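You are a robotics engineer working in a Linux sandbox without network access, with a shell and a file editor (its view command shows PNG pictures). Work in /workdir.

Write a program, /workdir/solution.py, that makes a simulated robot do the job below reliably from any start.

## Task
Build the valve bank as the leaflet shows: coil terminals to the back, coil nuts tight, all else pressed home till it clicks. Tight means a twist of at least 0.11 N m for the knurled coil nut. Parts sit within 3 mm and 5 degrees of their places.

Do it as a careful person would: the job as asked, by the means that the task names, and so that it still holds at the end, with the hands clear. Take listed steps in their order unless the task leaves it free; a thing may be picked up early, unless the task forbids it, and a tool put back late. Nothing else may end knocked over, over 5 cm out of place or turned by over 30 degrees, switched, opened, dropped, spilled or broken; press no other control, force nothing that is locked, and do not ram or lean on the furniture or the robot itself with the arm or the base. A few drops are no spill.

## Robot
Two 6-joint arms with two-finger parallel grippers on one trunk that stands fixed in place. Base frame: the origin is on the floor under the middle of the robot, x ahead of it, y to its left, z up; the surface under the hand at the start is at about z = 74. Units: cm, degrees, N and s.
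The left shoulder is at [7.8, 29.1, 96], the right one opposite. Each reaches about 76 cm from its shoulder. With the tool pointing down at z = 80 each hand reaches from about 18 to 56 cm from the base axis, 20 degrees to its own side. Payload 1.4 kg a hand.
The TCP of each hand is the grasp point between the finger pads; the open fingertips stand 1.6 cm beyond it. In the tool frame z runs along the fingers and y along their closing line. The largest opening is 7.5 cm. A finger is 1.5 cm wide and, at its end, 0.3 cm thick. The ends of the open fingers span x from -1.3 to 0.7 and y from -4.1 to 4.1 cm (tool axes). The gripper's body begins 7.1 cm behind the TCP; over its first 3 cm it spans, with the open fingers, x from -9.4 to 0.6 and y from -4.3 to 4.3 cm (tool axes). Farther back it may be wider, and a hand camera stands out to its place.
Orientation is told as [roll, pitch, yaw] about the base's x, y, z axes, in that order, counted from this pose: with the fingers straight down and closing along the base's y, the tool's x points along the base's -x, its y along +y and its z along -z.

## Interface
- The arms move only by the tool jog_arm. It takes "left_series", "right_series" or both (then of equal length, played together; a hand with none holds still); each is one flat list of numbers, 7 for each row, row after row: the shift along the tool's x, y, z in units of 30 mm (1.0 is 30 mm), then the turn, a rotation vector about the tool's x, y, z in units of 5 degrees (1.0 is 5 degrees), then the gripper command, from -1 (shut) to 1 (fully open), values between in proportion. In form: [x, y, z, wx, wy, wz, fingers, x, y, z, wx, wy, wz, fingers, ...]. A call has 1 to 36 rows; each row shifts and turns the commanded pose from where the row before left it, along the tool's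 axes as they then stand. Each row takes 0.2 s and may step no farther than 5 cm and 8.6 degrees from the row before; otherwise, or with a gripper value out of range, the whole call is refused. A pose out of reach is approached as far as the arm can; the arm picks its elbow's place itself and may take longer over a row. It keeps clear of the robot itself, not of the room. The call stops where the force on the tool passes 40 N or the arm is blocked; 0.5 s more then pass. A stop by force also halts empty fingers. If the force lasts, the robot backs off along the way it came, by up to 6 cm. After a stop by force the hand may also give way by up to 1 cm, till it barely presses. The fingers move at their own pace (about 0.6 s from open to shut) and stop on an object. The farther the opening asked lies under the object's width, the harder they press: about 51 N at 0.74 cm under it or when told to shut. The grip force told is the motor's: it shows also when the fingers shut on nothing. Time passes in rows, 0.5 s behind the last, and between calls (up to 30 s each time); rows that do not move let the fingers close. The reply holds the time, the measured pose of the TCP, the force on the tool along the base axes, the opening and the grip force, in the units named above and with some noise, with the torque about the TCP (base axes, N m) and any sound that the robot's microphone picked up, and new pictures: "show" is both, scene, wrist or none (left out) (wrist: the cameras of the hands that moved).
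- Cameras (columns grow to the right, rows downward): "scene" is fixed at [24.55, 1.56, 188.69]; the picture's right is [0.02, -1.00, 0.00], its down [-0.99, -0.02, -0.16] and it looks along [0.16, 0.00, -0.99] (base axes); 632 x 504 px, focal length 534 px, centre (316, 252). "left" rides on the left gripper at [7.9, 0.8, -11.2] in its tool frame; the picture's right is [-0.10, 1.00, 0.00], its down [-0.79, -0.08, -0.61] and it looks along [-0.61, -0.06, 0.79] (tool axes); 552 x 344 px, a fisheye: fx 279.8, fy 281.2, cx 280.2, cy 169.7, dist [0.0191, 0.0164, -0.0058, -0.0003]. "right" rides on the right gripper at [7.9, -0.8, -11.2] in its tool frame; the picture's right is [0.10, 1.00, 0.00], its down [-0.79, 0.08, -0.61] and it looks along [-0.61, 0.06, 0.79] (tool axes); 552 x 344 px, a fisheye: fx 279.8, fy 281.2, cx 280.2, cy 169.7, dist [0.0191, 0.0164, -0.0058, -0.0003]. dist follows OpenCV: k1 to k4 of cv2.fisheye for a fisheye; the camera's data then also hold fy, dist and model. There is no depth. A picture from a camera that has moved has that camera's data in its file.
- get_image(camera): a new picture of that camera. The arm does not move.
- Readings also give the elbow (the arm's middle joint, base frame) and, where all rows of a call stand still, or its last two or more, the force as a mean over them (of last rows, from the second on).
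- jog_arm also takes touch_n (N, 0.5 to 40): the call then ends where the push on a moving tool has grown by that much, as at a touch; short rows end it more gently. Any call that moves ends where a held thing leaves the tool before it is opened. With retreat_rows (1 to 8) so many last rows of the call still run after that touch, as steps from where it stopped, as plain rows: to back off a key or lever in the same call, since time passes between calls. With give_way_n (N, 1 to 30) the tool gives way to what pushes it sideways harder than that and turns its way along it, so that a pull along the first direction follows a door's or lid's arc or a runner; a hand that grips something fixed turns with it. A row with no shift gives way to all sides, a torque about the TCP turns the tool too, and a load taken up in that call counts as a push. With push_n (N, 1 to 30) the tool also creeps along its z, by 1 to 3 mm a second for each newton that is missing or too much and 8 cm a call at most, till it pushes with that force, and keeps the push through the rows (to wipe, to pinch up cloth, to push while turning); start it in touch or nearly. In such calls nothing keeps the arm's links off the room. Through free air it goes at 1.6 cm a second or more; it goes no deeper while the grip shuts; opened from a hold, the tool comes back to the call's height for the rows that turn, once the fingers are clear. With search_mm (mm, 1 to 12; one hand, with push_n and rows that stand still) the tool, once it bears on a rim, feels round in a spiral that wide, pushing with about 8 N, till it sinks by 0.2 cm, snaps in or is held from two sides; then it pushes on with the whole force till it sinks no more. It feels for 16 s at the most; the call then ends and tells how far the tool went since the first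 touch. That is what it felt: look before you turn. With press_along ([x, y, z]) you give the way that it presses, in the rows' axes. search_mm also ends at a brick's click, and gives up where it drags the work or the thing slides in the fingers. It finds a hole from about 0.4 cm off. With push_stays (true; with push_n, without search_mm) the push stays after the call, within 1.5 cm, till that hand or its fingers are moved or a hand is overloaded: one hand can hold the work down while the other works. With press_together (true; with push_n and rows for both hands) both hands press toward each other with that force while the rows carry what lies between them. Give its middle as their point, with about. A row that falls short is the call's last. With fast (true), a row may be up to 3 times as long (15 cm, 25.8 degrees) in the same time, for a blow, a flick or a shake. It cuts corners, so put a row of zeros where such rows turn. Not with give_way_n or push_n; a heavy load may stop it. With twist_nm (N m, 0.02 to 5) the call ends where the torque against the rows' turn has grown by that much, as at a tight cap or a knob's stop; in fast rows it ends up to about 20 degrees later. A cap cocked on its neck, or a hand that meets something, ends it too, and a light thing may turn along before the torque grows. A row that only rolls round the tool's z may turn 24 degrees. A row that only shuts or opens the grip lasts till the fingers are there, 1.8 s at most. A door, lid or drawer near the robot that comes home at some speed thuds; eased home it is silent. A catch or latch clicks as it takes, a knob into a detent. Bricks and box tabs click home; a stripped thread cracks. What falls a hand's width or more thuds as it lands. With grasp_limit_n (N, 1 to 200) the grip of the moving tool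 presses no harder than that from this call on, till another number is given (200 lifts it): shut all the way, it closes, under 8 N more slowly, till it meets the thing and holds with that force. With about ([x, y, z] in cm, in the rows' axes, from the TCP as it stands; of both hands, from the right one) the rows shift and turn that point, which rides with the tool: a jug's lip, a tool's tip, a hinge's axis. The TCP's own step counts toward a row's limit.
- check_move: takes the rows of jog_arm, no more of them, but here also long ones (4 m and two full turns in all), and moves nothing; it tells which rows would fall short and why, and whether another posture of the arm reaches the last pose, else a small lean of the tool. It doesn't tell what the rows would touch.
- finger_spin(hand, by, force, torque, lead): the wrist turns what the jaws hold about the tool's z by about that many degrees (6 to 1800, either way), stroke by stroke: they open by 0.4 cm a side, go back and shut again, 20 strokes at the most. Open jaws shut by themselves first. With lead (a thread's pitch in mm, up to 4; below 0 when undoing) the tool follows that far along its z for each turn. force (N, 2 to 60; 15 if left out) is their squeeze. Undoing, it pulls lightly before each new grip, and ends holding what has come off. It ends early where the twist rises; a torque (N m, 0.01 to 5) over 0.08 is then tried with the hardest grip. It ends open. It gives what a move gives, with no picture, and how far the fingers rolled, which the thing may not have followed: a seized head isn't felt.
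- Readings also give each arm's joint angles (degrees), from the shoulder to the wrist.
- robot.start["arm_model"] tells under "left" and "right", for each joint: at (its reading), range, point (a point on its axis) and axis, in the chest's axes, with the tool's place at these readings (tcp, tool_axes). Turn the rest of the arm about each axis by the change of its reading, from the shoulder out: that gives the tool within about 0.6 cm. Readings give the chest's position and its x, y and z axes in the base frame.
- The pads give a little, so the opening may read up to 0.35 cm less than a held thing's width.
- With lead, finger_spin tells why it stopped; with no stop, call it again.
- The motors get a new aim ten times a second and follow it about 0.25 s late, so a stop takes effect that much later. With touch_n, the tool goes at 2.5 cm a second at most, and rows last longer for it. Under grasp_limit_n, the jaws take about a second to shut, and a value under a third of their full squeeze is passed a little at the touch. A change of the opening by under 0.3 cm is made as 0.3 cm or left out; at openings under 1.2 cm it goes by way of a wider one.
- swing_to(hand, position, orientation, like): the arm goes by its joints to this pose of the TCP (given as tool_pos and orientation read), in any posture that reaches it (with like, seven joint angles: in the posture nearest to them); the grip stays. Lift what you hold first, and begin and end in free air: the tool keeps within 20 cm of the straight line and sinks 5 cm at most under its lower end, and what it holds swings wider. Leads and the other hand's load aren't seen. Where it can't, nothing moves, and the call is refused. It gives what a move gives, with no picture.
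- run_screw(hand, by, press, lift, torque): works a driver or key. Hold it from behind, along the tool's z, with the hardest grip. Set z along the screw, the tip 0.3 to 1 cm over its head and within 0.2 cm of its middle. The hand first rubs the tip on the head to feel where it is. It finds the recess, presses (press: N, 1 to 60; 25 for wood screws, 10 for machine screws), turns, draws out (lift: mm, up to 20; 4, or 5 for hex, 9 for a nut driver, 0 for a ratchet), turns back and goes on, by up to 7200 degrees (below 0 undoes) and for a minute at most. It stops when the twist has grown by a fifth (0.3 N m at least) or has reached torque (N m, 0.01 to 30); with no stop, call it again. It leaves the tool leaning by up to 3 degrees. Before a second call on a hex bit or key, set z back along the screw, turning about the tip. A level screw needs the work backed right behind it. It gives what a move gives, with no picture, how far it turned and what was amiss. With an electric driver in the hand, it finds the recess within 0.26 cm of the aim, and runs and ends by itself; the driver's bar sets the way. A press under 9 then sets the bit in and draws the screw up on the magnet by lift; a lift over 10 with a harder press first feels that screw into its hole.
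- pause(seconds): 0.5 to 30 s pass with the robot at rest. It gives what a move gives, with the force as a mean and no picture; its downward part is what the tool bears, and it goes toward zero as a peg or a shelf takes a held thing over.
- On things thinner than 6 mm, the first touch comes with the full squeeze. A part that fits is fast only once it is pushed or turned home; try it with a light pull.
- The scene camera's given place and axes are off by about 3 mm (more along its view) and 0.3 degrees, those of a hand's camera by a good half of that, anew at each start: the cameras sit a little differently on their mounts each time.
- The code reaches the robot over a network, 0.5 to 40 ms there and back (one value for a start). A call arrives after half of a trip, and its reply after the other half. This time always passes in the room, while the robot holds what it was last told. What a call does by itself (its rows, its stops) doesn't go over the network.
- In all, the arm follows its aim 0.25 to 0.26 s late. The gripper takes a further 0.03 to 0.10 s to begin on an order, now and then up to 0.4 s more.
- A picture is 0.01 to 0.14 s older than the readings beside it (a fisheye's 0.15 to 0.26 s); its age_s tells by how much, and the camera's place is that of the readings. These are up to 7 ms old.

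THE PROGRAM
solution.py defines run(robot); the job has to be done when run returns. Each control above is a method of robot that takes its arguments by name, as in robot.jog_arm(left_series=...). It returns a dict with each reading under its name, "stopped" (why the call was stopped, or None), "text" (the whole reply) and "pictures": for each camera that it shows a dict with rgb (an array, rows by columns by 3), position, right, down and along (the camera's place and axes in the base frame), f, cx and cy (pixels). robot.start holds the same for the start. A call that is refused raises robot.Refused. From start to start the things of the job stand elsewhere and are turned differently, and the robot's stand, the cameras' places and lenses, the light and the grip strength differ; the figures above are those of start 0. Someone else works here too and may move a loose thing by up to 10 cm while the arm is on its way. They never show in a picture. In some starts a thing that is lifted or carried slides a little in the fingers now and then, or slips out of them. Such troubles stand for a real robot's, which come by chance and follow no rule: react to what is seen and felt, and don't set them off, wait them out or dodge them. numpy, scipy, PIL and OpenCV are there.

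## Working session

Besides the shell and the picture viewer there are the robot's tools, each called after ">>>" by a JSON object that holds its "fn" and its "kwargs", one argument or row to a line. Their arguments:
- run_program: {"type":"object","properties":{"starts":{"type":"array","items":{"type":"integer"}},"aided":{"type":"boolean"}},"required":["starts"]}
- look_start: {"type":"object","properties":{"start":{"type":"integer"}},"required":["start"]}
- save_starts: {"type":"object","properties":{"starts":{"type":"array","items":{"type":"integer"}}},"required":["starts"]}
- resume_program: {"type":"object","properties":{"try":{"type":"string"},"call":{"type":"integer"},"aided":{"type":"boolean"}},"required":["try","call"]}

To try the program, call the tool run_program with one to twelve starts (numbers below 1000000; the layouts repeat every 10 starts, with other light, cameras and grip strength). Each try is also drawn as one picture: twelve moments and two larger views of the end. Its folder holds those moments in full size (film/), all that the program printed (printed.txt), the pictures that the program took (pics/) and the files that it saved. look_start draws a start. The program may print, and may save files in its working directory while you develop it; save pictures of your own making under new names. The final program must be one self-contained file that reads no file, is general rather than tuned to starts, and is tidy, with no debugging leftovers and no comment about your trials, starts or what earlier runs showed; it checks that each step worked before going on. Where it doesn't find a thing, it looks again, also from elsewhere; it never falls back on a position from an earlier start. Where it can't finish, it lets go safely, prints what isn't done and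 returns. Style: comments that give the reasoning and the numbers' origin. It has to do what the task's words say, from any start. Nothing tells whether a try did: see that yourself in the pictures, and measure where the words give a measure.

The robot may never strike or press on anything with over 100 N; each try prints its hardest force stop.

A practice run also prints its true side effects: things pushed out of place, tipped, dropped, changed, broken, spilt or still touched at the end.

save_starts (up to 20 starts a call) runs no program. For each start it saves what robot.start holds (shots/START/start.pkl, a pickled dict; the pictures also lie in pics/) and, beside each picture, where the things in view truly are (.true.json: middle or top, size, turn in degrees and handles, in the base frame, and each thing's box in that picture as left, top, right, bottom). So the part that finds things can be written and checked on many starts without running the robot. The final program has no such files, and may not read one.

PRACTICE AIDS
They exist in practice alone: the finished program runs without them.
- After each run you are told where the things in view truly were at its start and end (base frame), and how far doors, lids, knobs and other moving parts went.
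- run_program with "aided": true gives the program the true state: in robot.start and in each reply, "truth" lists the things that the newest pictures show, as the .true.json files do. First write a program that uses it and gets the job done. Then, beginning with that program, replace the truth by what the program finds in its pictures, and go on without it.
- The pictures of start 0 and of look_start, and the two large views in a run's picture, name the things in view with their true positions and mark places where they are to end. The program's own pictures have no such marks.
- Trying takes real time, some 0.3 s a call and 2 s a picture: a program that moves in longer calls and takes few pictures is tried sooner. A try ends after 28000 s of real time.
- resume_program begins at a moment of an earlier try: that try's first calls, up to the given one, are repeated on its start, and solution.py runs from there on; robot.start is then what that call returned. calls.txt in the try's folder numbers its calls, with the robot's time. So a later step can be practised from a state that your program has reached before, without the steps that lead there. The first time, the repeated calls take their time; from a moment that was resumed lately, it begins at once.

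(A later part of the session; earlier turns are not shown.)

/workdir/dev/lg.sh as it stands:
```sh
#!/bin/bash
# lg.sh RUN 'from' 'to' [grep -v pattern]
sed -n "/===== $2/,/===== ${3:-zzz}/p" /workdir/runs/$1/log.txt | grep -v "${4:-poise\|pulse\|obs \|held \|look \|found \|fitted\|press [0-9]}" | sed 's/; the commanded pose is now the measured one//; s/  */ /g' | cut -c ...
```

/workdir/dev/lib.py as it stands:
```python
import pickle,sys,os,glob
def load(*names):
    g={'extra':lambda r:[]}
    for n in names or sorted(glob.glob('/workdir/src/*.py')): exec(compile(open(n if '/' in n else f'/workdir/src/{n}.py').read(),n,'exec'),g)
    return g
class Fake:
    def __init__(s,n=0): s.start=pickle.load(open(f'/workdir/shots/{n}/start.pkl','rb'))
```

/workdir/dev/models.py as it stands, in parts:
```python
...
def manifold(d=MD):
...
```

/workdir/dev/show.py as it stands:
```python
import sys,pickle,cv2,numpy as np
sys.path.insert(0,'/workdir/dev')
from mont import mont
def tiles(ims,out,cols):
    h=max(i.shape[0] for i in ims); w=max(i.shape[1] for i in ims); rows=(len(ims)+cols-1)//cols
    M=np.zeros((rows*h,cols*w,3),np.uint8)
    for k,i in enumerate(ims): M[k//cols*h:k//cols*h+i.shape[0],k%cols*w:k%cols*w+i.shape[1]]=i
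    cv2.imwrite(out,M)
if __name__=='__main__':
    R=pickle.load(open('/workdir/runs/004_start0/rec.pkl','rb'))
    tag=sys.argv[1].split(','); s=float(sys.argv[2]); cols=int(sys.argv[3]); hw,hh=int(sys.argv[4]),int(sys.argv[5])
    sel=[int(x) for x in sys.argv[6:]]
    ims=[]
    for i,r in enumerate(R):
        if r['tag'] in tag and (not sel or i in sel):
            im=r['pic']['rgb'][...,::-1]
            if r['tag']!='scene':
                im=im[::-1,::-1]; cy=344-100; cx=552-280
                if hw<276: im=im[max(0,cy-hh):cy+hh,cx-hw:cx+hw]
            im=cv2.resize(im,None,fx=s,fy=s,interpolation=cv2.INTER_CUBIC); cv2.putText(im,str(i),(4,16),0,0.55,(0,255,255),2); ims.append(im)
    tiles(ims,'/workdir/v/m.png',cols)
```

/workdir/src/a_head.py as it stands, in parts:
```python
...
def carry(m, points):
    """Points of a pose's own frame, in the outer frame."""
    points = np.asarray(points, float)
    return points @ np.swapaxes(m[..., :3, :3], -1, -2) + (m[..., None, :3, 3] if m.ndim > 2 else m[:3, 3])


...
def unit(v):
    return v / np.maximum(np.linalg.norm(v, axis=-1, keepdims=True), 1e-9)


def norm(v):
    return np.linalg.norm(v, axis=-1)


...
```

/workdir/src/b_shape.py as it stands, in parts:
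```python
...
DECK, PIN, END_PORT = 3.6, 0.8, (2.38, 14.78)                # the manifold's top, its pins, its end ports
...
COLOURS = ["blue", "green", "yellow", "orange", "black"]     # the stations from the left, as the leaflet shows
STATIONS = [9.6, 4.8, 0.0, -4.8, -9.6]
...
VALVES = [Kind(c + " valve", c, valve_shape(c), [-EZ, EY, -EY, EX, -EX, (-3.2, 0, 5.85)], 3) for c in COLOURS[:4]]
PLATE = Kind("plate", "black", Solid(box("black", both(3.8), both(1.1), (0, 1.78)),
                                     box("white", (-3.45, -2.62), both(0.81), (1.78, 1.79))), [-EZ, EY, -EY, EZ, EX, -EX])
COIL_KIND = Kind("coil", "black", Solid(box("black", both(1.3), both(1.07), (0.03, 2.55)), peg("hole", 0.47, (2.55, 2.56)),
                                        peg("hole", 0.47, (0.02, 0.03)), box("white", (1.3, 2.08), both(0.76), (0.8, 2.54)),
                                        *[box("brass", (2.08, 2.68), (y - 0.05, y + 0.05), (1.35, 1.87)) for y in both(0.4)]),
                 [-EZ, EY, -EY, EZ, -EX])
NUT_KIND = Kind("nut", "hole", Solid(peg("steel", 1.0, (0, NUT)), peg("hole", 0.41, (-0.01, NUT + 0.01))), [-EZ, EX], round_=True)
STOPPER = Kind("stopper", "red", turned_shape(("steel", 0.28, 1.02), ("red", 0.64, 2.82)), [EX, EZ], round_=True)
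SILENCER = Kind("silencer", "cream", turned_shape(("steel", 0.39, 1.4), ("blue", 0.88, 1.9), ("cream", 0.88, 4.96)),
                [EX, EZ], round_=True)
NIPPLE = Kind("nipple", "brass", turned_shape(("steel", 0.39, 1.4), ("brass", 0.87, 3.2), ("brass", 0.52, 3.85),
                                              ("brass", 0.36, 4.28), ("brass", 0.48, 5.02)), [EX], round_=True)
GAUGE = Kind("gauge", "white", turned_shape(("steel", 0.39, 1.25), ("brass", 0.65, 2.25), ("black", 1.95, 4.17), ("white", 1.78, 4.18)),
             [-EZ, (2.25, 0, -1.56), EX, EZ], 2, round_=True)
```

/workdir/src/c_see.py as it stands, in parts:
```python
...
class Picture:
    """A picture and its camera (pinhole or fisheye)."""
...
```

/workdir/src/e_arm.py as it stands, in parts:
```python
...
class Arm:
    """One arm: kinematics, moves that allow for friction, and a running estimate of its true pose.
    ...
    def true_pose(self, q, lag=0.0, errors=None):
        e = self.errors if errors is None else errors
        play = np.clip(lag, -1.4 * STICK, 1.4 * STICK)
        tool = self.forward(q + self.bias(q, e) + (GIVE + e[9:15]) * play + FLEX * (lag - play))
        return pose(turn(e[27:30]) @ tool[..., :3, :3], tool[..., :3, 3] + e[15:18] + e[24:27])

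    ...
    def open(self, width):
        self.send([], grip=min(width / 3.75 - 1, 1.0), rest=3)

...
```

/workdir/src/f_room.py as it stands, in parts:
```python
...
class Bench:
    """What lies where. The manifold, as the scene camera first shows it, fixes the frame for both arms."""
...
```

>>> {"fn": "run_program", "kwargs": {
  "starts": [0,1,7,8],
  "aided": true
}}

```text
start 0: the program ran to its end; ended at 5624 s after 3566 calls; force stops 0; side effects: none; picture: runs/020_start0/film.png
truly, at the start (base frame, cm): plug-on coil middle [54.5, 43.7, 75.3], turned -101.0 degrees; plug-on coil middle [45.0, 22.2, 75.3], turned -78.0 degrees; plug-on coil middle [60.7, 27.3, 75.3], turned -62.0 degrees; plug-on coil middle [64.7, 11.2, 75.3], turned -83.0 degrees; blue bank valve middle [48.6, 28.3, 77.0], turned -121.0 degrees; green bank valve middle [33.7, 29.9, 75.1], turned -97.0 degrees; yellow bank valve middle [63.0, 2.0, 75.1], turned 174.0 degrees; orange bank valve middle [72.4, 33.0, 75.1], turned 80.0 degrees; knurled coil nut middle [37.4, -34.8, 74.6], turned -1.0 degrees; knurled coil nut middle [27.3, -31.9, 74.6], turned -37.0 degrees; knurled coil nut middle [59.4, -18.8, 74.6], turned 147.0 degrees; knurled coil nut middle [42.9, -46.8, 74.6], turned -130.0 degrees; blanking plate middle [43.7, 40.4, 74.9], turned 51.0 degrees; port stopper middle [39.0, -30.4, 74.6], turned -105.0 degrees; port stopper middle [62.7, -32.1, 74.6], turned 152.0 degrees; push-in gauge middle [33.8, -27.3, 76.1], turned 105.0 degrees
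truly, at the end (base frame, cm): plug-on coil middle [51.5, -6.9, 81.7], turned -91.0 degrees; plug-on coil middle [51.5, 7.7, 81.8], turned -89.0 degrees; plug-on coil middle [51.5, -2.0, 81.7], turned -90.0 degrees; plug-on coil middle [51.6, 2.8, 81.7], turned -89.0 degrees; blue bank valve middle [48.5, 7.6, 80.7], turned -90.0 degrees; green bank valve middle [48.5, 2.8, 80.6], turned -90.0 degrees; yellow bank valve middle [48.5, -2.0, 80.6], turned -90.0 degrees; orange bank valve middle [48.5, -6.8, 80.6], turned -90.0 degrees; knurled coil nut middle [50.9, 2.8, 83.6], turned 55.0 degrees; knurled coil nut middle [50.9, -2.0, 83.6], turned -6.0 degrees; knurled coil nut middle [50.9, 7.7, 83.6], turned -122.0 degrees; knurled coil nut middle [50.9, -6.8, 83.6], turned 51.0 degrees; blanking plate middle [48.5, -11.6, 78.5], turned -90.0 degrees; port stopper middle [45.8, -2.0, 80.8], turned -123.0 degrees; port stopper middle [45.8, -6.8, 80.8], turned -107.0 degrees; push-in gauge middle [35.5, 0.1, 76.1], turned -57.0 degrees
yellow valve: out of reach
yellow valve: the part is not where it was
back silencer: the part does not go home
back silencer: the part does not go home
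back silencer: the part does not go home
back silencer: the part does not go home
back silencer: the part does not go home
back silencer: the part does not go home
gauge: the part is not where it was
gauge: the part is not where it was
gauge: the part does not find its seat
gauge: the part does not find its seat
gauge: the part does not find its seat
gauge: the part does not find its seat
nipple: the part does not find its seat
nipple: the part slipped out of the fingers
Not done: back silencer, gauge

start 1: the program ran to its end; ended at 3211 s after 1954 calls; force stops 0; side effects: none; picture: runs/020_start1/film.png
truly, at the start (base frame, cm): plug-on coil middle [51.1, 37.2, 75.3], turned -59.0 degrees; plug-on coil middle [49.6, 23.0, 75.3], turned -101.0 degrees; plug-on coil middle [51.2, 27.8, 75.3], turned -88.0 degrees; plug-on coil middle [57.3, 27.7, 75.3], turned -87.0 degrees; blue bank valve middle [38.6, 20.8, 77.0], turned -72.0 degrees; green bank valve middle [43.5, 48.5, 75.1], turned -34.0 degrees; yellow bank valve middle [66.5, 14.7, 75.1], turned -155.0 degrees; orange bank valve middle [57.2, 50.7, 75.1], turned 97.0 degrees; knurled coil nut middle [37.1, -31.8, 74.6], turned -110.0 degrees; knurled coil nut middle [42.1, -5.5, 74.6], turned 158.0 degrees; knurled coil nut middle [29.0, -10.7, 74.6], turned 91.0 degrees; knurled coil nut middle [67.6, -9.3, 74.6], turned 73.0 degrees; blanking plate middle [67.2, -2.7, 74.9], turned -137.0 degrees; port stopper middle [37.6, -46.0, 74.6], turned -17.0 degrees; port stopper middle [50.9, -27.1, 74.6], turned 141.0 degrees; push-in gauge middle [42.8, -16.8, 76.1], turned -178.0 degrees
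truly, at the end (base frame, cm): plug-on coil middle [56.6, -6.8, 81.7], turned -90.0 degrees; plug-on coil middle [56.6, 7.7, 81.7], turned -90.0 degrees; plug-on coil middle [56.6, -2.0, 81.7], turned -90.0 degrees; plug-on coil middle [56.6, 3.0, 81.7], turned -90.0 degrees; blue bank valve middle [53.5, 7.7, 80.7], turned -90.0 degrees; green bank valve middle [53.5, 2.9, 80.7], turned -90.0 degrees; yellow bank valve middle [53.5, -2.0, 80.6], turned -90.0 degrees; orange bank valve middle [53.5, -6.8, 80.6], turned -90.0 degrees; knurled coil nut middle [55.9, 3.0, 83.6], turned -83.0 degrees; knurled coil nut middle [55.9, 7.7, 83.6], turned -144.0 degrees; knurled coil nut middle [21.3, -5.4, 74.6], turned 53.0 degrees; knurled coil nut middle [67.6, -9.3, 74.6], turned 73.0 degrees; blanking plate middle [53.5, -11.6, 78.5], turned -90.0 degrees; port stopper middle [50.8, -6.8, 80.8], turned -145.0 degrees; port stopper middle [50.8, -2.0, 80.8], turned -146.0 degrees; push-in gauge middle [55.5, 13.0, 78.3], turned 180.0 degrees
clearing the way: a finger has landed on something
yellow valve: a finger has landed on something
nut on the green valve: the part is not where it was
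nut on the green valve: the part is not where it was
nut on the green valve: the part is not where it was
nut on the yellow valve: the part is not where it was
nut on the yellow valve: the part is not where it was
nut on the yellow valve: the part is not where it was
nut on the yellow valve: the part is not where it was
nut on the yellow valve: the part is not where it was
nut on the yellow valve: the part is not where it was
nut on the orange valve: the part is not where it was
nut on the orange valve: the part is not where it was
nut on the orange valve: the part is not where it was
nut on the orange valve: the part is not where it was
nut on the orange valve: the part is not where it was
nut on the orange valve: the part is not where it was
stopper in the orange valve: the part sits askew in the fingers
Not done: nut on the yellow valve, nut on the orange valve

start 7: the program ran to its end; ended at 5394 s after 3366 calls; force stops 0; side effects: none; picture: runs/020_start7/film.png
truly, at the start (base frame, cm): plug-on coil middle [66.7, 18.8, 75.3], turned -96.0 degrees; plug-on coil middle [64.9, 12.3, 75.3], turned -94.0 degrees; plug-on coil middle [52.3, 15.1, 75.3], turned -108.0 degrees; plug-on coil middle [60.4, -5.4, 75.3], turned -53.0 degrees; blue bank valve middle [38.1, 9.2, 77.0], turned -67.0 degrees; green bank valve middle [45.8, 32.3, 75.1], turned 88.0 degrees; yellow bank valve middle [73.0, 10.4, 75.1], turned 22.0 degrees; orange bank valve middle [75.8, 24.8, 75.1], turned 165.0 degrees; knurled coil nut middle [44.9, -38.5, 74.6], turned 45.0 degrees; knurled coil nut middle [57.5, -36.1, 74.6], turned -45.0 degrees; knurled coil nut middle [33.0, -54.9, 74.6], turned 104.0 degrees; knurled coil nut middle [38.9, -38.7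, 74.6], turned -142.0 degrees; blanking plate middle [61.5, -18.4, 74.9], turned -63.0 degrees; port stopper middle [64.2, -41.4, 74.6], turned -115.0 degrees; port stopper middle [69.4, -57.6, 74.6], turned -12.0 degrees; push-in gauge middle [41.6, -31.8, 76.1], turned -174.0 degrees
truly, at the end (base frame, cm): plug-on coil middle [51.5, -21.9, 81.7], turned -90.0 degrees; plug-on coil middle [38.9, 11.2, 75.1], turned -128.0 degrees; plug-on coil middle [51.6, -12.1, 81.7], turned -91.0 degrees; plug-on coil middle [51.5, -7.5, 81.7], turned -90.0 degrees; blue bank valve middle [48.5, -7.5, 80.6], turned -90.0 degrees; green bank valve middle [48.5, -12.2, 80.6], turned -90.0 degrees; yellow bank valve middle [48.5, -17.0, 80.6], turned -90.0 degrees; orange bank valve middle [48.5, -21.8, 80.6], turned -90.0 degrees; knurled coil nut middle [50.9, -12.1, 83.6], turned -17.0 degrees; knurled coil nut middle [50.9, -7.5, 83.6], turned 78.0 degrees; knurled coil nut middle [33.0, -54.9, 74.6], turned 104.0 degrees; knurled coil nut middle [50.9, -21.8, 83.6], turned -130.0 degrees; blanking plate middle [48.5, -26.6, 78.5], turned -90.0 degrees; port stopper middle [45.9, -19.2, 79.0], turned 56.0 degrees; port stopper middle [45.8, -17.0, 80.8], turned 147.0 degrees; push-in gauge middle [50.5, -2.0, 78.3], turned -108.0 degrees
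clearing the way: out of reach
green valve: a finger has landed on something
orange valve: a finger has landed on something
orange valve: a finger has landed on something
orange valve: a finger has landed on something
coil on the yellow valve: out of reach
coil on the yellow valve: out of reach
coil on the yellow valve: out of reach
coil on the yellow valve: out of reach
coil on the yellow valve: out of reach
coil on the yellow valve: out of reach
coil on the orange valve: a finger has landed on something
coil on the orange valve: the part is not where it was
coil on the orange valve: a finger has landed on something
coil on the orange valve: a finger has landed on something
stopper in the orange valve: the part is not where it was
stopper in the orange valve: the part does not find its seat
stopper in the orange valve: neither hand can get there
stopper in the orange valve: neither hand can get there
stopper in the orange valve: neither hand can get there
stopper in the orange valve: no hand can take it
back silencer: the part sits askew in the fingers
back silencer: the part does not go home
back silencer: the part does not go home
back silencer: the part does not go home
back silencer: the part does not go home
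back silencer: the part does not go home
gauge: the part does not find its seat
nipple: the part sits askew in the fingers
nipple: the part slipped out of the fingers
nipple: the part does not find its seat
nipple: the part does not find its seat
nipple: the part does not find its seat
nipple: the part sits askew in the fingers
Not done: coil on the yellow valve, nut on the yellow valve, stopper in the orange valve, back silencer, nipple

start 8: the program ran to its end; ended at 4999 s after 2801 calls; force stops 2, the hardest at 40 N; side effects: none; picture: runs/020_start8/film.png
truly, at the start (base frame, cm): plug-on coil middle [44.2, 21.0, 75.3], turned 136.0 degrees; plug-on coil middle [49.8, 13.5, 75.3], turned 78.0 degrees; plug-on coil middle [61.6, 12.0, 75.3], turned -91.0 degrees; plug-on coil middle [57.8, 7.3, 75.3], turned -83.0 degrees; blue bank valve middle [64.1, 21.0, 75.1], turned -26.0 degrees; green bank valve middle [45.8, 34.8, 75.1], turned 166.0 degrees; yellow bank valve middle [30.7, -6.7, 75.1], turned -76.0 degrees; orange bank valve middle [29.0, 29.4, 75.1], turned -15.0 degrees; knurled coil nut middle [39.0, -17.9, 74.6], turned 80.0 degrees; knurled coil nut middle [39.6, -64.1, 74.6], turned 138.0 degrees; knurled coil nut middle [40.0, -28.2, 74.6], turned -110.0 degrees; knurled coil nut middle [70.7, -55.9, 74.6], turned -69.0 degrees; blanking plate middle [68.9, 7.2, 74.9], turned 176.0 degrees; port stopper middle [55.1, -63.4, 74.6], turned -9.0 degrees; port stopper middle [63.6, -55.7, 74.6], turned -21.0 degrees; push-in gauge middle [58.3, -33.3, 76.1], turned 57.0 degrees
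truly, at the end (base frame, cm): plug-on coil middle [44.2, 21.0, 75.3], turned 136.0 degrees; plug-on coil middle [51.6, -12.3, 81.7], turned -90.0 degrees; plug-on coil middle [51.5, -21.8, 81.7], turned -90.0 degrees; plug-on coil middle [51.6, -7.4, 81.7], turned -91.0 degrees; blue bank valve middle [48.5, -7.4, 80.6], turned -90.0 degrees; green bank valve middle [48.5, -12.2, 80.6], turned -90.0 degrees; yellow bank valve middle [48.5, -17.0, 80.6], turned -90.0 degrees; orange bank valve middle [48.5, -21.8, 80.6], turned -90.0 degrees; knurled coil nut middle [50.9, -7.4, 83.6], turned -148.0 degrees; knurled coil nut middle [50.9, -21.8, 83.6], turned -133.0 degrees; knurled coil nut middle [50.9, -12.3, 83.6], turned -10.0 degrees; knurled coil nut middle [71.8, -56.7, 74.6], turned -93.0 degrees; blanking plate middle [48.5, -26.6, 78.5], turned -90.0 degrees; port stopper middle [45.8, -21.8, 80.8], turned -95.0 degrees; port stopper middle [45.8, -17.0, 80.8], turned 136.0 degrees; push-in gauge middle [50.5, -2.0, 78.3], turned -37.0 degrees
clearing the way: out of reach
clearing the way: out of reach
clearing the way: out of reach
yellow valve: a finger has landed on something
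yellow valve: a finger has landed on something
orange valve: the part is not where it was
orange valve: a finger has landed on something
orange valve: a finger has landed on something
orange valve: a finger has landed on something
coil on the yellow valve: out of reach
coil on the yellow valve: out of reach
coil on the yellow valve: out of reach
coil on the yellow valve: out of reach
coil on the yellow valve: out of reach
coil on the yellow valve: out of reach
coil on the orange valve: a finger has landed on something
coil on the orange valve: a finger has landed on something
nut on the orange valve: the part is not where it was
nut on the orange valve: the part is not where it was
nut on the orange valve: the part is not where it was
back silencer: the part does not go home
gauge: the part does not find its seat
nipple: the part sits askew in the fingers
nipple: the part does not find its seat
nipple: the part does not find its seat
nipple: the part does not find its seat
nipple: the part does not find its seat
nipple: the part does not find its seat
Not done: coil on the yellow valve, nut on the yellow valve, nipple
```

```bash
cd /workdir; W=170 dev/lg.sh 020_start0 'stopper in the yellow' 'front silencer' 'poise\|pulse\|obs \|held \|look \|found \|fitted\|lower\|find ' | head -110
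```

```text
===== stopper in the yellow valve 1595.8 2785.9 1381
 pick stopper R [ 38.58 -30.54 74.64] lean -20.0 yaw 75.07 w 1.28 $ 1.7 8.2 True False
 pick stopper R [ 38.34 -30.84 74.64] lean -20.0 yaw 73.48 w 1.28 $ 1.7 8.2 True False
 touch True 0.14 0.25
 grasp stopper width 1.13 1.28 50.1 [-0.18 -0.04 -0.13 0.3 -0.21 -0.06]
 entry 1 [ 0.09 0.14 0.73 1.37 -0.92 1.21]
 press 4 [45.55 -2.3 80.41] [-0.8, 0.2, 8.1] 1.13 
 press 8 [45.55 -2.15 80.49] [-0.1, 0.7, 10.8] 1.13 
 search [-0.05 -0.34 0.15] 2836.3
 press 12 [45.44 -2.46 79.55] [-0.7, -0.5, 15.0] 1.13 
 !! ['heard: snap', 'stopped in row 2 (right hand): the arm was blocked']
 press 16 [45.41 -2.68 79.3 ] [-0.8, -1.4, 0.0] 1.13 heard: snap stopped in row 2 (right hand): the arm was blocked
 pressed stopper in the yellow valve True True [-0.05 -0.27 -0.01 1.18 -1.95 60.23]
 off stopper in the yellow valve [ 0.02 -0.01 -0. -0.09 0.38 -0. ] [([45.8, -2.0, 80.8], -123.0, 0)]
===== stopper in the orange valve 1595.8 2844.6 1412
 pick stopper R [ 62.11 -32.41 74.64] lean 30.0 yaw -29.95 w 1.28 $ 0.44 25.66 False False
 pick stopper R [ 62.01 -32.73 74.64] lean 30.0 yaw -27.67 w 1.28 $ 0.44 25.66 False False
 touch True 0.14 -0.22
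 grasp stopper width 1.13 1.28 51.1 [-0. 0.05 0.33 -0.17 -1.21 -0.28]
 pick stopper R [ 36.14 -14.27 74.64] lean -30.0 yaw 90.35 w 1.28 $ 1.78 7.06 True False
 pick stopper R [ 36.2 -14.42 74.64] lean -30.0 yaw 90.49 w 1.28 $ 1.78 7.06 True False
 touch True 0.04 0.12
 grasp stopper width 1.13 1.28 51.1 [ 0.07 -0.11 -0.11 -0.1 -0.32 0.51]
 entry 1 [ 0.21 0.13 0.64 -0.26 -0.41 -0.39]
 press 4 [45.49 -6.89 80.39] [-4.6, -2.4, 9.4] 1.13 
 press 8 [45.5 -6.77 80.47] [-1.3, -2.2, 11.9] 1.13 
 !! ['the right tool went since the first touch: [-0.05, -0.05, -0.01]']
 search [-0.04 0.19 1.05] 2940.5
 pressed stopper in the orange valve False False [-0.04 0.19 1.05 0.92 -0.27 75.38]
 entry 1 [ 0.26 0.15 0.79 0.12 -0.4 1.39]
 press 4 [45.54 -7.14 80.38] [0.8, 0.5, 8.1] 1.13 
 press 8 [45.6 -7.15 80.4 ] [0.3, 1.0, 11.1] 1.13 
 !! ['the right tool went since the first touch: [-0.01, -0.03, -0.01]']
 search [-0.09 0.14 1.01] 2973.3
 pressed stopper in the orange valve False False [-0.09 0.14 1.01 1.49 0.64 76.14]
 entry 1 [ 0.14 0.13 0.79 1.28 -0.4 0.12]
 press 4 [45.39 -7.07 80.38] [0.0, -0.5, 8.5] 1.13 
 press 8 [45.38 -6.96 80.41] [0.8, -0.3, 11.6] 1.13 
 !! ['the right tool went since the first touch: [-0.04, -0.05, 0.0]']
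 search [-0.17 0.06 0.99] 3004.5
 pressed stopper in the orange valve False False [-0.17 0.06 0.99 2.1 -0.11 75.12]
 entry 2 [ 0.21 0.11 0.68 1.11 -0.69 0.53]
 press 4 [45.44 -7.03 80.35] [0.9, -2.0, 8.1] 1.13 
 press 8 [45.43 -6.91 80.36] [-0.8, -1.5, 10.5] 1.13 
 search [-0.1 -0.1 0.17] 3027.5
 press 12 [45.51 -7.44 79.48] [-0.6, 0.2, 14.2] 1.13 
 press 16 [45.39 -7.3 79.47] [-0.4, -1.1, 20.1] 1.13 
 !! ['heard: snap']
 press 20 [45.25 -7.24 79.18] [0.1, 0.3, 24.2] 1.13 heard: snap 
 pressed stopper in the orange valve True True [-0.19 -0. -0.11 0.73 0.28 75.13]
 off stopper in the orange valve [ 0. 0.01 0.06 -0.15 0.09 0. ] [([45.8, -6.8, 80.8], -107.0, 0)]
===== back silencer 1595.8 3036.9 1529
 pick silencer R [ 63.23 -26.04 74.88] lean 30.0 yaw 38.01 w 1.78 $ 0.55 23.12 False False
 pick silencer R [ 63.19 -26.28 74.88] lean 30.0 yaw 39.24 w 1.78 $ 0.6 23.17 False False
 touch True 0.1 0.7
 grasp silencer width 1.64 1.78 50.7 [-0.34 -0.15 -0.65 -0.37 0.41 0.14]
 pick silencer R [ 35.13 -14.49 74.88] lean -30.0 yaw 89.71 w 1.78 $ 1.78 5.76 True False
 pick silencer R [ 35.19 -14.67 74.88] lean -30.0 yaw 89.83 w 1.78 $ 1.78 5.76 True False
 touch True 0.3 0.13
 grasp silencer width 1.68 1.78 50.9 [ 0.18 0.06 0.15 0.92 -0.57 0.11]
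 entry 2 [ 0.3 0.21 0.74 0.32 -1.23 -0.19]
 press 4 [ 50.47 -16.94 77.06] [2.5, 0.9, 3.7] 1.68 
 press 8 [ 50.44 -16.72 76.59] [6.0, -0.8, 3.9] 1.68 
 !! ['stopped in row 2 (right hand): the arm was blocked']
 press 12 [ 50.42 -17.2 76.28] [-1.2, -0.3, 1.4] 1.68 stopped in row 2 (right hand): the arm was blocked
 pressed back silencer True False [-0. 0.04 0.18 -0.13 -0.23 -0.4 ]
 off back silencer [-0.01 0.03 0.42 -0.55 -0.58 0. ] []
 press 5 [ 49.87 -17.35 81.09] [0.3, 1.2, 7.6] 0.0 
 press 10 [ 49.78 -17.28 81.08] [0.1, -0.6, 11.8] 0.0 
 press 15 [ 49.74 -17.18 81.07] [-0.2, 0.5, 16.4] 0.0 
 !! ['heard: snap']
 press 20 [ 49.84 -17.05 81.02] [1.0, -0.4, 23.1] 0.0 heard: snap 
 off back silencer [-0.05 0.01 0.56 0.24 -1.56 -0. ] []
 press 5 [ 50.09 -17.2 81.08] [-0.2, -0.5, 6.3] 0.0 
 press 10 [ 50.17 -17.19 81.08] [3.0, 0.4, 13.4] 0.0 
 press 15 [ 50.24 -17.29 81.09] [3.9, 0.9, 18.6] 0.0 
 press 20 [ 50.08 -17.27 80.94] [1.5, 0.8, 21.7] 0.0 
 press 24 [ 50.11 -17.29 80.95] [2.9, 1.4, 28.9] 0.0 
 press 30 [ 50.06 -17.35 81.01] [-3.8, -1.0, 3.4] 0.0 
 off back silencer [-0.06 0.01 0.53 0.5 -1.67 -0. ] []
 press 5 [ 49.95 -17.33 81.01] [-4.4, -1.0, 6.8] 0.0 
 press 10 [ 49.99 -17.25 81.04] [-1.0, 0.2, 12.8] 0.0 
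 press 15 [ 49.99 -17.15 81.04] [-2.9, 0.0, 17.6] 0.0 
 press 20 [ 50.02 -17.08 81.05] [-0.7, -0.5, 23.1] 0.0 
 press 24 [ 49.87 -17.19 80.92] [-0.4, -0.7, 26.6] 0.0 
 press 30 [ 49.89 -17.32 80.99] [-1.7, -0.8, 4.9] 0.0 
 off back silencer [-0.01 0.01 0.35 0.22 -0.43 0. ] []
 press 5 [ 49.99 -17.26 81.03] [-3.0, -0.6, 6.1] 0.0 
 press 10 [ 50.06 -17.23 81.05] [2.6, 1.5, 13.4] 0.0 
 press 15 [ 50.13 -17.35 81.09] [1.7, 0.3, 17.9] 0.0 
 press 20 [ 49.98 -17.33 80.95] [2.2, 1.1, 21.9] 0.0 
 press 24 [ 49.97 -17.29 80.92] [-1.1, 0.0, 26.8] 0.0 
 press 30 [ 49.98 -17.36 81. ] [-2.6, 0.1, 4.1] 0.0 
SNAG back silencer the part does not go home
 off back silencer [ 0.01 0. -0.01 -0.01 -1.02 0. ] []
 press 5 [ 50.06 -17.25 81.06] [2.2, 0.4, 6.8] 0.0 
 press 10 [ 50.08 -17.1 81.07] [3.6, 1.3, 12.5] 0.0 
 press 15 [ 50.07 -17. 81.07] [3.9, 1.0, 19.4] 0.0 
 press 20 [ 50.1 -17.08 81.03] [-0.2, -0.4, 22.3] 0.0 
 press 24 [ 49.95 -17.03 80.96] [1.0, 0.2, 25.5] 0.0 
 press 30 [ 49.98 -17.18 81.01] [-0.7, -0.5, 5.9] 0.0 
 off back silencer [-0.04 0.02 0.31 0.2 1.15 0. ] []
 press 5 [ 50.04 -17.25 81.05] [-0.2, 0.2, 7.3] 0.0 
 press 10 [ 50.04 -17.13 81.07] [2.0, 0.1, 12.5] 0.0 
 press 15 [ 50.06 -17.04 81.08] [1.2, 0.1, 17.0] 0.0 
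 press 20 [ 49.97 -17.02 81.01] [1.8, 1.0, 21.2] 0.0 
 press 24 [ 49.92 -16.99 80.96] [1.1, 0.2, 27.0] 0.0 
 press 30 [ 49.93 -17.14 80.99] [-1.2, -0.6, 4.7] 0.0 
 off back silencer [-0.03 0.02 0.31 0.17 1.21 -0. ] []
 press 5 [ 49.99 -17.41 81.04] [-1.7, -1.2, 5.8] 0.0 
```

```bash
cd /workdir; W=150 dev/lg.sh 020_start0 'front silencer' 'zzz' 'poise\|pulse\|obs \|held \|look \|found \|fitted\|lower\|find \|press 8\|press 1\|press 2\|since the\|touch' | awk '!/ pick /||!(p==$2) {print} {p=($1=="pick")?$2:""}' | head -90
```

```text
===== front silencer 1595.8 3827.3 1850
 pick silencer R [ 60.8 -38.02 74.88] lean 40.0 yaw -81.95 w 1.78 $ 5.28 28.75 False False
 grasp silencer width 1.68 1.78 50.8 [-0.1 0.09 0.3 0.3 -0.11 0.38]
 pick silencer R [35.44 -7.42 74.88] lean -30.0 yaw 105.38 w 1.78 $ 1.78 5.76 True False
 grasp silencer width 1.68 1.78 50.8 [ 0.15 0.01 0.15 0.55 0.08 -0.25]
 entry 3 [ 0.41 0.04 0.96 -2.44 -0.92 -0.16]
 press 4 [ 45.63 -17.25 76.31] [2.7, 1.4, 3.9] 1.68 
 !! ['heard: snap']
 pressed front silencer True True [ 0.09 -0.13 0.07 -1.48 1.51 74.97]
 off front silencer [-0.03 -0.01 0.36 0.91 -0.21 -0. ] []
 press 5 [ 45.23 -17.28 81.06] [3.5, -0.2, 12.2] 0.0 
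 press 30 [ 45.2 -17.36 81.03] [0.3, -0.7, 6.7] 0.0 
 off front silencer [-0.08 -0.01 0.52 0.08 -0.65 -0. ] []
 press 5 [ 45.18 -17.16 81.07] [1.9, 1.1, 8.8] 0.0 
 press 30 [ 45.16 -17.29 81.02] [-0.5, -0.4, 8.0] 0.0 
 off front silencer [-0.04 0.01 0.31 -0.05 1.08 -0. ] []
 press 5 [ 45.26 -17.22 81.04] [0.3, -0.7, 9.6] 0.0 
 press 30 [ 45.18 -17.22 81.03] [0.1, -0.6, 7.8] 0.0 
 off front silencer [ 0.01 -0. 0.03 0.02 -0.59 0. ] []
===== gauge 1595.8 4038.8 1939
 pick gauge L [ 33.39 -27.49 76.09] lean 40.0 yaw -60.0 w 3.9 $ 1.46 2.86 True False
SNAG gauge the part is not where it was
 pick gauge L [ 33.39 -27.49 76.09] lean 50.0 yaw -90.0 w 3.9 $ 1.78 3.96 True False
SNAG gauge the part is not where it was
 pick gauge R [ 33.3 -27.7 76.09] lean 50.0 yaw 75.0 w 3.9 $ 2.03 6.08 True False
 grasp gauge width 3.86 3.9 51.0 [-0.14 -0.14 -0.13 0.2 0.35 0.08]
 entry 4 [ 0.15 0.19 0.61 1.18 -1.46 2.04]
 press 4 [50.42 12.77 77.65] [-2.7, -2.2, 7.6] 3.86 
 search [-0.08 0.05 1.37] 4482.8
 pressed gauge False False [ -0.08 0.05 1.37 -0.59 -0.85 -177.2 ]
 entry 2 [0.01 0.07 0.35 0.33 0.99 0.08]
 press 4 [50.34 12.74 77.73] [1.4, 2.6, 8.1] 3.86 
 search [-0.12 -0.02 1.37] 4558.4
 pressed gauge False False [ -0.12 -0.02 1.37 -3.43 -1.01 -178.73]
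 entry 1 [0. 0.19 0.46 0.58 1.09 0.73]
 press 4 [50.55 12.75 77.7 ] [-1.2, 0.9, 8.9] 3.86 
 search [-0.09 0.1 1.42] 4596.3
 pressed gauge False False [ -0.09 0.1 1.42 -4.21 -0.68 -178.22]
 entry 2 [0.07 0.06 0.29 0.63 0.53 0.63]
 press 4 [50.62 12.5 77.69] [-1.0, -0.4, 6.1] 3.86 
 search [ 0.01 -0.12 1.38] 4636.6
 pressed gauge False False [ 0.01 -0.12 1.38 -2.49 0.02 -178.79]
 pick gauge L [35.27 -0.04 76.09] lean -0.0 yaw 0.0 w 3.9 $ 0.11 0.23 True False
 grasp gauge width 3.82 3.9 50.8 [-0.09 -0.04 -0.1 -0.51 0.54 0.18]
 entry 1 [ 0.21 -0.04 0.57 -0.46 -0.29 0.75]
 press 4 [50.49 12.29 77.46] [4.3, -0.6, 8.6] 3.82 
 search [-0.15 0.03 1.18] 4722.1
 pressed gauge False False [-0.15 0.03 1.18 0.2 0.5 61.28]
 entry 2 [ 0.24 -0.1 0.81 -0.54 -0.49 0.05]
 press 4 [50.4 12.28 77.45] [-3.7, 0.6, 6.2] 3.82 
 search [-0.13 -0. 1.23] 4756.5
 pressed gauge False False [-0.13 -0. 1.23 0.14 0.39 60.32]
 entry 1 [ 0.24 -0.05 0.75 -0.25 -0.66 -0.17]
 press 4 [50.52 12.41 77.45] [1.1, -0.7, 8.0] 3.82 
 search [-0.11 -0. 1.17] 4787.5
 pressed gauge False False [-0.11 -0. 1.17 0.26 0.19 60.27]
 entry 1 [ 0.24 -0.06 0.71 -0.36 -0.65 0.07]
 press 4 [50.44 12.43 77.49] [-1.7, -0.6, 7.0] 3.82 
 search [-0.13 0. 1.21] 4815.6
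 pressed gauge False False [-0.13 0. 1.21 0.38 0.47 60.37]
 pick gauge L [35.11 -0.63 76.09] lean -0.0 yaw -0.0 w 3.9 $ 0.11 0.23 True False
 grasp gauge width 3.86 3.9 50.6 [-0.05 -0. 0.14 -0.77 0.56 0.5 ]
 entry 1 [ 0.25 -0.06 0.68 0.13 -0.56 0.35]
 press 4 [50.54 12.29 77.46] [0.5, -0.1, 7.3] 3.86 
 search [-0.06 0.02 1.18] 4904.3
 pressed gauge False False [-0.06 0.02 1.18 0.48 -0.48 60.67]
 entry 1 [ 0.19 -0.15 0.56 -0.08 -0.76 -0.39]
 press 4 [50.53 12.16 77.47] [4.5, -1.2, 10.5] 3.86 
 search [-0.16 -0.17 1.21] 4933.2
 pressed gauge False False [-0.16 -0.17 1.21 0.34 -0.17 59.99]
 entry 2 [ 0.15 -0.1 0.45 0.15 -0.55 -0.36]
 press 4 [50.44 12.14 77.47] [-1.4, 0.9, 6.8] 3.86 
 search [-0.16 -0.17 1.21] 4965.6
 pressed gauge False False [-0.16 -0.17 1.21 0.44 -0.23 60.01]
 entry 3 [ 0.19 -0.01 0.53 0.14 -0.71 -0.66]
 press 4 [50.52 12.2 77.51] [3.1, -0.4, 9.0] 3.86 
 search [-0.06 0.06 1.23] 5001.7
 pressed gauge False False [-0.06 0.06 1.23 0.45 -0.57 59.34]
 pick gauge L [35.26 -0.57 76.09] lean 0.0 yaw -90.0 w 3.9 $ 0.11 0.23 True False
 grasp gauge width 3.86 3.9 51.6 [ 0.03 0.25 -0.16 0.11 0.28 0.58]
 entry 3 [ 0.3 -0.08 0.81 -0.36 -1.19 1.06]
 press 4 [50.51 12.26 77.44] [-1.0, -0.3, 8.3] 3.86 
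 search [-0.11 -0.09 1.18] 5113.1
 pressed gauge False False [ -0.11 -0.09 1.18 0.34 -0.2 -103.58]
 entry 2 [ 0.31 -0.11 0.78 -0.18 -0.98 0.18]
 press 4 [50.61 12.26 77.46] [3.1, -1.4, 8.6] 3.86 
 search [-0.03 0.05 1.2 ] 5145.6
 pressed gauge False False [ -0.03 0.05 1.2 0.91 0.44 -104.34]
 entry 1 [ 0.25 -0.05 0.57 0.17 -1.02 -0.52]
 press 4 [50.56 12.31 77.46] [0.6, -0.3, 6.9] 3.86 
```

```bash
cd /workdir/dev; cat > t4.py <<'E'
from lib import *
G=load(); G['log']=lambda *a:None; globals().update(G)
np.set_printoptions(precision=2,suppress=True,linewidth=200)
run,name=sys.argv[1:3]; n=int(run.split('start')[1])%10
R=pickle.load(open(f'/workdir/runs/{run}/rec.pkl','rb')); arms={s:Arm(Fake(n),s) for s in ('left','right')}
kind={'gauge':GAUGE,'stopper':STOPPER,'nut':NUT_KIND,'coil':COIL_KIND,'silencer':SILENCER,'nipple':NIPPLE}[name]
def T(r):
    t=r.get('truth'); return (t['things'] if isinstance(t,dict) else t) or []
p=R[0]['pic']; pic=Picture({**p,'rgb':cv2.imdecode(np.frombuffer(p['rgb'],np.uint8),1)}); M=Bench(pic).manifold.pose
vs=[x['centre'] for r in R[-1:] for x in T(r) if 'yellow' in x['name']] or [x['centre'] for r in R[::-1] for x in T(r) if 'yellow' in x['name']][:1]
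off=np.array(vs[0])-carry(M,[0.08,0,DECK+3.0]); print('frame off',off,np.degrees(np.arctan2(M[1,0],M[0,0]))); off[2]=0
for k,(r,s) in enumerate(zip(R,R[1:])):
    if r['tag'].startswith('insert') and name in r['tag'] and s['tag']==r['tag'] and s.get('held') is not None:
        a=arms[r['side']]; P=a.true_pose(r['q'],r['q']-r['aim'],s['errors'])@s['held']; mid=carry(P,kind.solid.middle)
        t=[x for x in T(r) if name in x['name'] and norm(np.array(x['centre'])-mid)<1.5]
        if t: print(k,r['tag'][7:],'lean',round(np.degrees(np.arcsin(-r['tool'][2,0]))),'view',r['tool'][:2,:3]@[-.61,0,.79],'true-est',np.array(t[0]['centre'])-off-mid,'tilt est',np.degrees(P[:2,2]),'true',t[0]['tilt'])
E
python3 t4.py 020_start0 stopper; python3 t4.py 020_start0 gauge | awk 'NR%3==1'
```

```text
frame off [0.33 0.45 0.1 ] -0.20027544792796678
197 stopper in the yellow valve lean 71 view [0.47 0.82] true-est [0.11 0.22 0.14] tilt est [-1.5  -0.98] true 2
207 stopper in the orange valve lean 61 view [0.26 0.95] true-est [0.05 0.13 0.1 ] tilt est [-2.24 -0.62] true 3
208 stopper in the orange valve lean 60 view [0.26 0.95] true-est [0.04 0.14 0.03] tilt est [-0.33  0.2 ] true 0
209 stopper in the orange valve lean 60 view [0.26 0.95] true-est [0.02 0.1  0.09] tilt est [ 0.48 -0.3 ] true 1
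210 stopper in the orange valve lean 61 view [0.24 0.96] true-est [-0.02  0.14  0.08] tilt est [-0.45 -0.21] true 1
211 stopper in the orange valve lean 60 view [0.25 0.96] true-est [0.03 0.12 0.06] tilt est [ 1.76 -0.28] true 2
212 stopper in the orange valve lean 62 view [0.26 0.95] true-est [0.01 0.17 0.08] tilt est [-0.39 -1.14] true 3
213 stopper in the orange valve lean 62 view [0.26 0.95] true-est [0.07 0.16 0.02] tilt est [ 1.15 -1.43] true 3
214 stopper in the orange valve lean 62 view [0.25 0.95] true-est [-0.02  0.14  0.07] tilt est [-0.66 -1.2 ] true 3
frame off [0.33 0.45 0.1 ] -0.20027544792796678
326 gauge lean 48 view [0.98 0.15] true-est [ 0.22  0.05 -0.02] tilt est [ 0.5  -0.58] true 1
329 gauge lean 46 view [0.98 0.17] true-est [ 0.13  0.12 -0.02] tilt est [1.09 1.75] true 4
332 gauge lean 45 view [0.98 0.14] true-est [ 0.18  0.03 -0.12] tilt est [2.37 1.59] true 5
335 gauge lean 47 view [0.98 0.13] true-est [ 0.21  0.05 -0.05] tilt est [ 0.63 -0.78] true 3
343 gauge lean 1 view [0.03 0.63] true-est [-0.04  0.07  0.14] tilt est [-0.28  0.47] true 1
346 gauge lean 1 view [0.04 0.63] true-est [0.05 0.14 0.11] tilt est [-0.47  0.55] true 1
349 gauge lean 2 view [0.03 0.64] true-est [-0.02  0.15  0.15] tilt est [ 0.78 -0.26] true 1
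357 gauge lean 2 view [0.11 0.63] true-est [-0.05  0.1   0.14] tilt est [-0.55 -0.14] true 1
360 gauge lean 2 view [0.1  0.63] true-est [-0.03  0.12  0.15] tilt est [ 0.53 -0.6 ] true 1
363 gauge lean 2 view [0.1  0.63] true-est [0.02 0.11 0.17] tilt est [ 0.61 -0.66] true 1
366 gauge lean 2 view [0.13 0.63] true-est [0.06 0.19 0.13] tilt est [-0.65 -0.2 ] true 2
374 gauge lean 0 view [0.16 0.59] true-est [-0.08  0.02  0.19] tilt est [-1.05  0.7 ] true 2
377 gauge lean 1 view [0.17 0.6 ] true-est [-0.02  0.07  0.16] tilt est [-1.03 -0.05] true 2
380 gauge lean 1 view [0.18 0.6 ] true-est [-0.03  0.1   0.15] tilt est [-1.01 -0.13] true 2
```

```bash
cd /workdir/dev; cat > t5.py <<'E'
from lib import *
G=load(); G['log']=lambda *a:None; globals().update(G)
np.set_printoptions(precision=2,suppress=True,linewidth=200)
def T(r):
    t=r.get('truth'); return (t['things'] if isinstance(t,dict) else t) or []
for run in sys.argv[1:]:
  n=int(run.split('start')[1])%10
  R=pickle.load(open(f'/workdir/runs/{run}/rec.pkl','rb')); arms={s:Arm(Fake(n),s) for s in ('left','right')}
  p=R[0]['pic']; pic=Picture({**p,'rgb':cv2.imdecode(np.frombuffer(p['rgb'],np.uint8),1)}); M=Bench(pic).manifold.pose
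  d=[]
  for c,y in zip(COLOURS,STATIONS[:4]):
    v=[x['centre'] for r in R[::-1] for x in T(r) if c in x['name']][:1]; d.append(np.array(v[0])-carry(M,[0.08,y,DECK+3.0]))
  off=np.mean(d,axis=0); print(run,'frame off',off); off[2]=0
  for name,kind in {'valve':VALVES[0],'plate':PLATE,'coil':COIL_KIND,'nut':NUT_KIND,'stopper':STOPPER,'gauge':GAUGE}.items():
    E={}
    for k,(r,s) in enumerate(zip(R,R[1:])):
      w=r['tag'].split()
      if w[0]=='insert' and (w[1]==name or name=='valve' and w[-1]==name and len(w)==3) and s['tag']==r['tag'] and s.get('held') is not None:
        a=arms[r['side']]; P=a.true_pose(r['q'],r['q']-r['aim'],s['errors'])@s['held']; mid=carry(P,kind.solid.middle)
        t=[x for x in T(r) if name in x['name'] and norm(np.array(x['centre'])-mid)<1.5]
        if t:
            e=np.array(t[0]['centre'])-off-mid; v=unit(r['tool'][:2,:3]@[-.61,0,.79]); lean=round(np.degrees(np.arcsin(-r['tool'][2,0]))/20)*20
            E.setdefault((r['side'][0],lean),[]).append([e[:2]@v,v[0]*e[1]-v[1]*e[0],e[2]])
    for key,e in E.items(): print('   ',name,key,len(e),'depth,side,z',np.mean(e,axis=0),'sd',np.std(e,axis=0))
E
python3 t5.py 020_start0 020_start1 020_start7 020_start8
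```

```text
020_start0 frame off [0.32 0.45 0.13]Traceback (most recent call last):
  File "/workdir/dev/t5.py", line 18, in <module>
    if w[0]=='insert' and (w[1]==name or name=='valve' and w[-1]==name and len(w)==3) and s['tag']==r['tag'] and s.get('held') is not None:
       ~^^^
IndexError: list index out of range
```

```bash
cd /workdir/dev; sed -i "s/w=r\['tag'\].split()/w=r['tag'].split()+['']*(not r['tag'])/" t5.py; python3 t5.py 020_start0 020_start1 020_start7 020_start8
```

```text
020_start0 frame off [0.32 0.45 0.13]
    valve ('l', 20) 4 depth,side,z [-0.13 -0.01  0.17] sd [0.02 0.03 0.04]
    valve ('r', 20) 2 depth,side,z [-0.07  0.01  0.18] sd [0.05 0.02 0.03]
    plate ('r', 20) 2 depth,side,z [-0.    0.06  0.11] sd [0.05 0.02 0.01]
    coil ('l', 20) 3 depth,side,z [ 0.01 -0.02 -0.03] sd [0.03 0.01 0.05]
    coil ('l', 40) 3 depth,side,z [ 0.13 -0.01 -0.01] sd [0.03 0.02 0.01]
    nut ('r', 40) 5 depth,side,z [0.   0.06 0.12] sd [0.07 0.03 0.05]
    nut ('r', 20) 1 depth,side,z [0.02 0.04 0.18] sd [0. 0. 0.]
    stopper ('r', 80) 1 depth,side,z [0.24 0.01 0.14] sd [0. 0. 0.]
    stopper ('r', 60) 8 depth,side,z [0.14 0.01 0.07] sd [0.02 0.03 0.03]
    gauge ('r', 60) 1 depth,side,z [ 0.23  0.04 -0.09] sd [0. 0. 0.]
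    gauge ('r', 40) 12 depth,side,z [ 0.22  0.04 -0.06] sd [0.05 0.03 0.05]
    gauge ('l', 0) 31 depth,side,z [0.08 0.02 0.16] sd [0.05 0.03 0.03]
020_start1 frame off [ 0.42 -0.17  0.15]
    valve ('l', 20) 4 depth,side,z [-0.09 -0.03  0.17] sd [0.02 0.02 0.03]
    valve ('l', 40) 2 depth,side,z [-0.06 -0.03  0.13] sd [0.04 0.02 0.03]
    valve ('r', 20) 1 depth,side,z [-0.14 -0.01  0.15] sd [0. 0. 0.]
    plate ('r', 20) 2 depth,side,z [-0.03 -0.05  0.14] sd [0.   0.05 0.02]
    coil ('l', 20) 2 depth,side,z [ 0.09 -0.04  0.02] sd [0.02 0.04 0.02]
    coil ('l', 40) 9 depth,side,z [ 0.19 -0.03  0.01] sd [0.05 0.04 0.02]
    nut ('l', 40) 1 depth,side,z [0.01 0.   0.14] sd [0. 0. 0.]
    nut ('l', 20) 1 depth,side,z [ 0.01 -0.08  0.12] sd [0. 0. 0.]
    nut ('r', 40) 1 depth,side,z [-0.05  0.02  0.09] sd [0. 0. 0.]
    stopper ('r', 60) 1 depth,side,z [0.12 0.01 0.03] sd [0. 0. 0.]
    stopper ('r', -60) 2 depth,side,z [ 0.12 -0.08  0.15] sd [0.   0.04 0.06]
    stopper ('l', 60) 1 depth,side,z [ 0.13 -0.02  0.06] sd [0. 0. 0.]
    gauge ('l', 40) 1 depth,side,z [-0.    0.06  0.04] sd [0. 0. 0.]
    gauge ('l', 20) 3 depth,side,z [0.07 0.05 0.05] sd [0.01 0.02 0.02]
020_start7 frame off [ 0.39 -0.11  0.1 ]
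    valve ('r', 20) 5 depth,side,z [-0.09  0.03  0.18] sd [0.01 0.02 0.01]
    valve ('r', 0) 3 depth,side,z [-0.09  0.    0.23] sd [0.01 0.01 0.01]
    plate ('r', 20) 1 depth,side,z [-0.09  0.07  0.18] sd [0. 0. 0.]
    coil ('r', 20) 4 depth,side,z [ 0.    0.02 -0.01] sd [0.05 0.04 0.07]
    coil ('l', 60) 1 depth,side,z [ 0.16 -0.01 -0.02] sd [0. 0. 0.]
    nut ('r', 20) 4 depth,side,z [-0.01  0.04  0.22] sd [0.02 0.02 0.01]
    nut ('r', 0) 3 depth,side,z [-0.    0.    0.13] sd [0.05 0.02 0.02]
    stopper ('r', 60) 2 depth,side,z [0.04 0.08 0.1 ] sd [0.04 0.01 0.08]
    stopper ('r', 40) 9 depth,side,z [-0.42  0.01  0.15] sd [0.06 0.03 0.1 ]
    gauge ('r', 20) 14 depth,side,z [0.07 0.02 0.09] sd [0.03 0.04 0.04]
    gauge ('l', 20) 2 depth,side,z [ 0.02  0.06 -0.11] sd [0.03 0.01 0.01]
020_start8 frame off [0.27 0.24 0.1 ]
    valve ('r', 20) 4 depth,side,z [-0.1  -0.01  0.14] sd [0.02 0.02 0.04]
    valve ('r', 0) 3 depth,side,z [-0.09 -0.01  0.2 ] sd [0.01 0.03 0.02]
    plate ('r', 20) 1 depth,side,z [-0.1  -0.03  0.2 ] sd [0. 0. 0.]
    coil ('l', 40) 2 depth,side,z [ 0.09  0.02 -0.  ] sd [0.03 0.01 0.03]
    coil ('r', 20) 2 depth,side,z [ 0.11 -0.   -0.05] sd [0.02 0.05 0.03]
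    nut ('r', 20) 4 depth,side,z [-0.09  0.04  0.14] sd [0.05 0.03 0.04]
    stopper ('r', -40) 2 depth,side,z [-0.    0.05  0.07] sd [0.03 0.   0.17]
    gauge ('r', 20) 10 depth,side,z [0.08 0.02 0.01] sd [0.03 0.04 0.04]
    gauge ('l', 20) 2 depth,side,z [ 0.11 -0.01 -0.12] sd [0.   0.05 0.05]
```

```bash
cd /workdir; grep -n "===== gauge" -A400 runs/020_start1/log.txt | grep "look\|press\|search\|off\|entry" | head -24 | cut -c1-170; cat dev/zoom.py | head -30
```

```text
2191-    look 233 pick gauge 3003.1
2196-    look 234 pick gauge 3006.1
2219-    look 235 pick gauge 3022.8
2221-    look 236 insert gauge 3031.4
2239-    look 237 insert gauge 3040.9
2245-    look 238 insert gauge 3043.6
2249-    entry 2 [ 0.25 -0.03  0.72 -0.56 -0.29 -0.02]
2251-      press 4 [55.49 12.85 77.65] [-1.8, 0.3, 6.9] 3.85  
2252-      press 8 [55.56 12.83 77.66] [-2.1, 0.1, 9.7] 3.85  
2254-      search [-0.23  0.35  1.31] 3064.9
2255-    pressed gauge False False [-0.23  0.35  1.31  5.62 -0.29 92.69]
2256-    look 239 insert gauge 3069.2
2273-    look 240 insert gauge 3080.2
2277-    entry 1 [ 0.09 -0.02  0.36  1.06 -0.74  0.52]
2279-      press 4 [55.53 12.93 77.62] [-3.1, 0.8, 6.8] 3.85  
2280-      press 8 [55.6  12.96 77.66] [-3.8, 1.4, 10.3] 3.85  
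2282-      search [-0.44  0.3   0.01] 3097.7
2283-    pressed gauge True True [-0.44  0.3   0.01  1.13 -0.28 90.49]
2284-    look 241 check gauge 3102.5
2287-    off gauge [-0.04  0.02 -0.22 -0.08 -1.5   0.01] [([55.5, 13.0, 78.3], 180.0, 0)]
2290-    look 242 pick nipple 3111.3
2294-    look 243 pick nipple 3114.5
2310-    look 244 pick nipple 3125.1
2312-    look 245 insert nipple 3135.8
# zoom.py scale cols RUN:idx[:cx:cy] ... ; crop 110x110 px round the fingertips
import sys,pickle,cv2,numpy as np,glob
sys.path.insert(0,'/workdir/dev')
from show import tiles
s=float(sys.argv[1]); cols=int(sys.argv[2]); ims=[]; C={}; plain='plain' in sys.argv
for x in sys.argv[3:]:
    if x=='plain': continue
    run,i,*c=x.split(':'); cx,cy,h=(list(map(int,c))+[282,140,65][len(c):])
    if run not in C: C[run]=pickle.load(open(glob.glob('/workdir/runs/'+run+'*')[0]+'/rec.pkl','rb'))
    r=C[run][int(i)]; rgb=cv2.imdecode(np.frombuffer(r['pic']['rgb'],np.uint8),1)
    im=cv2.resize(np.ascontiguousarray(rgb[...,::-1]),None,fx=s,fy=s,interpolation=cv2.INTER_CUBIC)
    im=(255*(im/255.)**0.7).astype(np.uint8)
    for f in [] if plain else r['fits']:
        for p,g in zip(f['pixels'],f['matched']):
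            u,v=np.rint((p+.5)*s-.5).astype(int); im[v-1:v+1,u-1:u+1]=(0,255,0) if g>0.3 else (255,0,255)
    im=np.ascontiguousarray(im[int((cy-h)*s):int((cy+h)*s),int((cx-h)*s):int((cx+h)*s)][::-1,::-1])
    cv2.putText(im,f"{x} {r['tag']}",(4,14),0,0.45,(0,255,255),1); ims.append(im)
tiles(ims,'/workdir/v/m.png',cols)
```

```bash
cd /workdir; python3 dev/zoom.py 3.2 3 020_start1:241:282:130:65 020_start1:240:282:130:65 020_start0:343:282:130:65; grep -n "found gauge" runs/020_start1/log.txt | tail -2
```

```text
1737:   found gauge [ 42.31 -16.54  76.09] 2.55 0
1914:   found gauge [ 42.31 -16.54  76.09] 2.59 0
```

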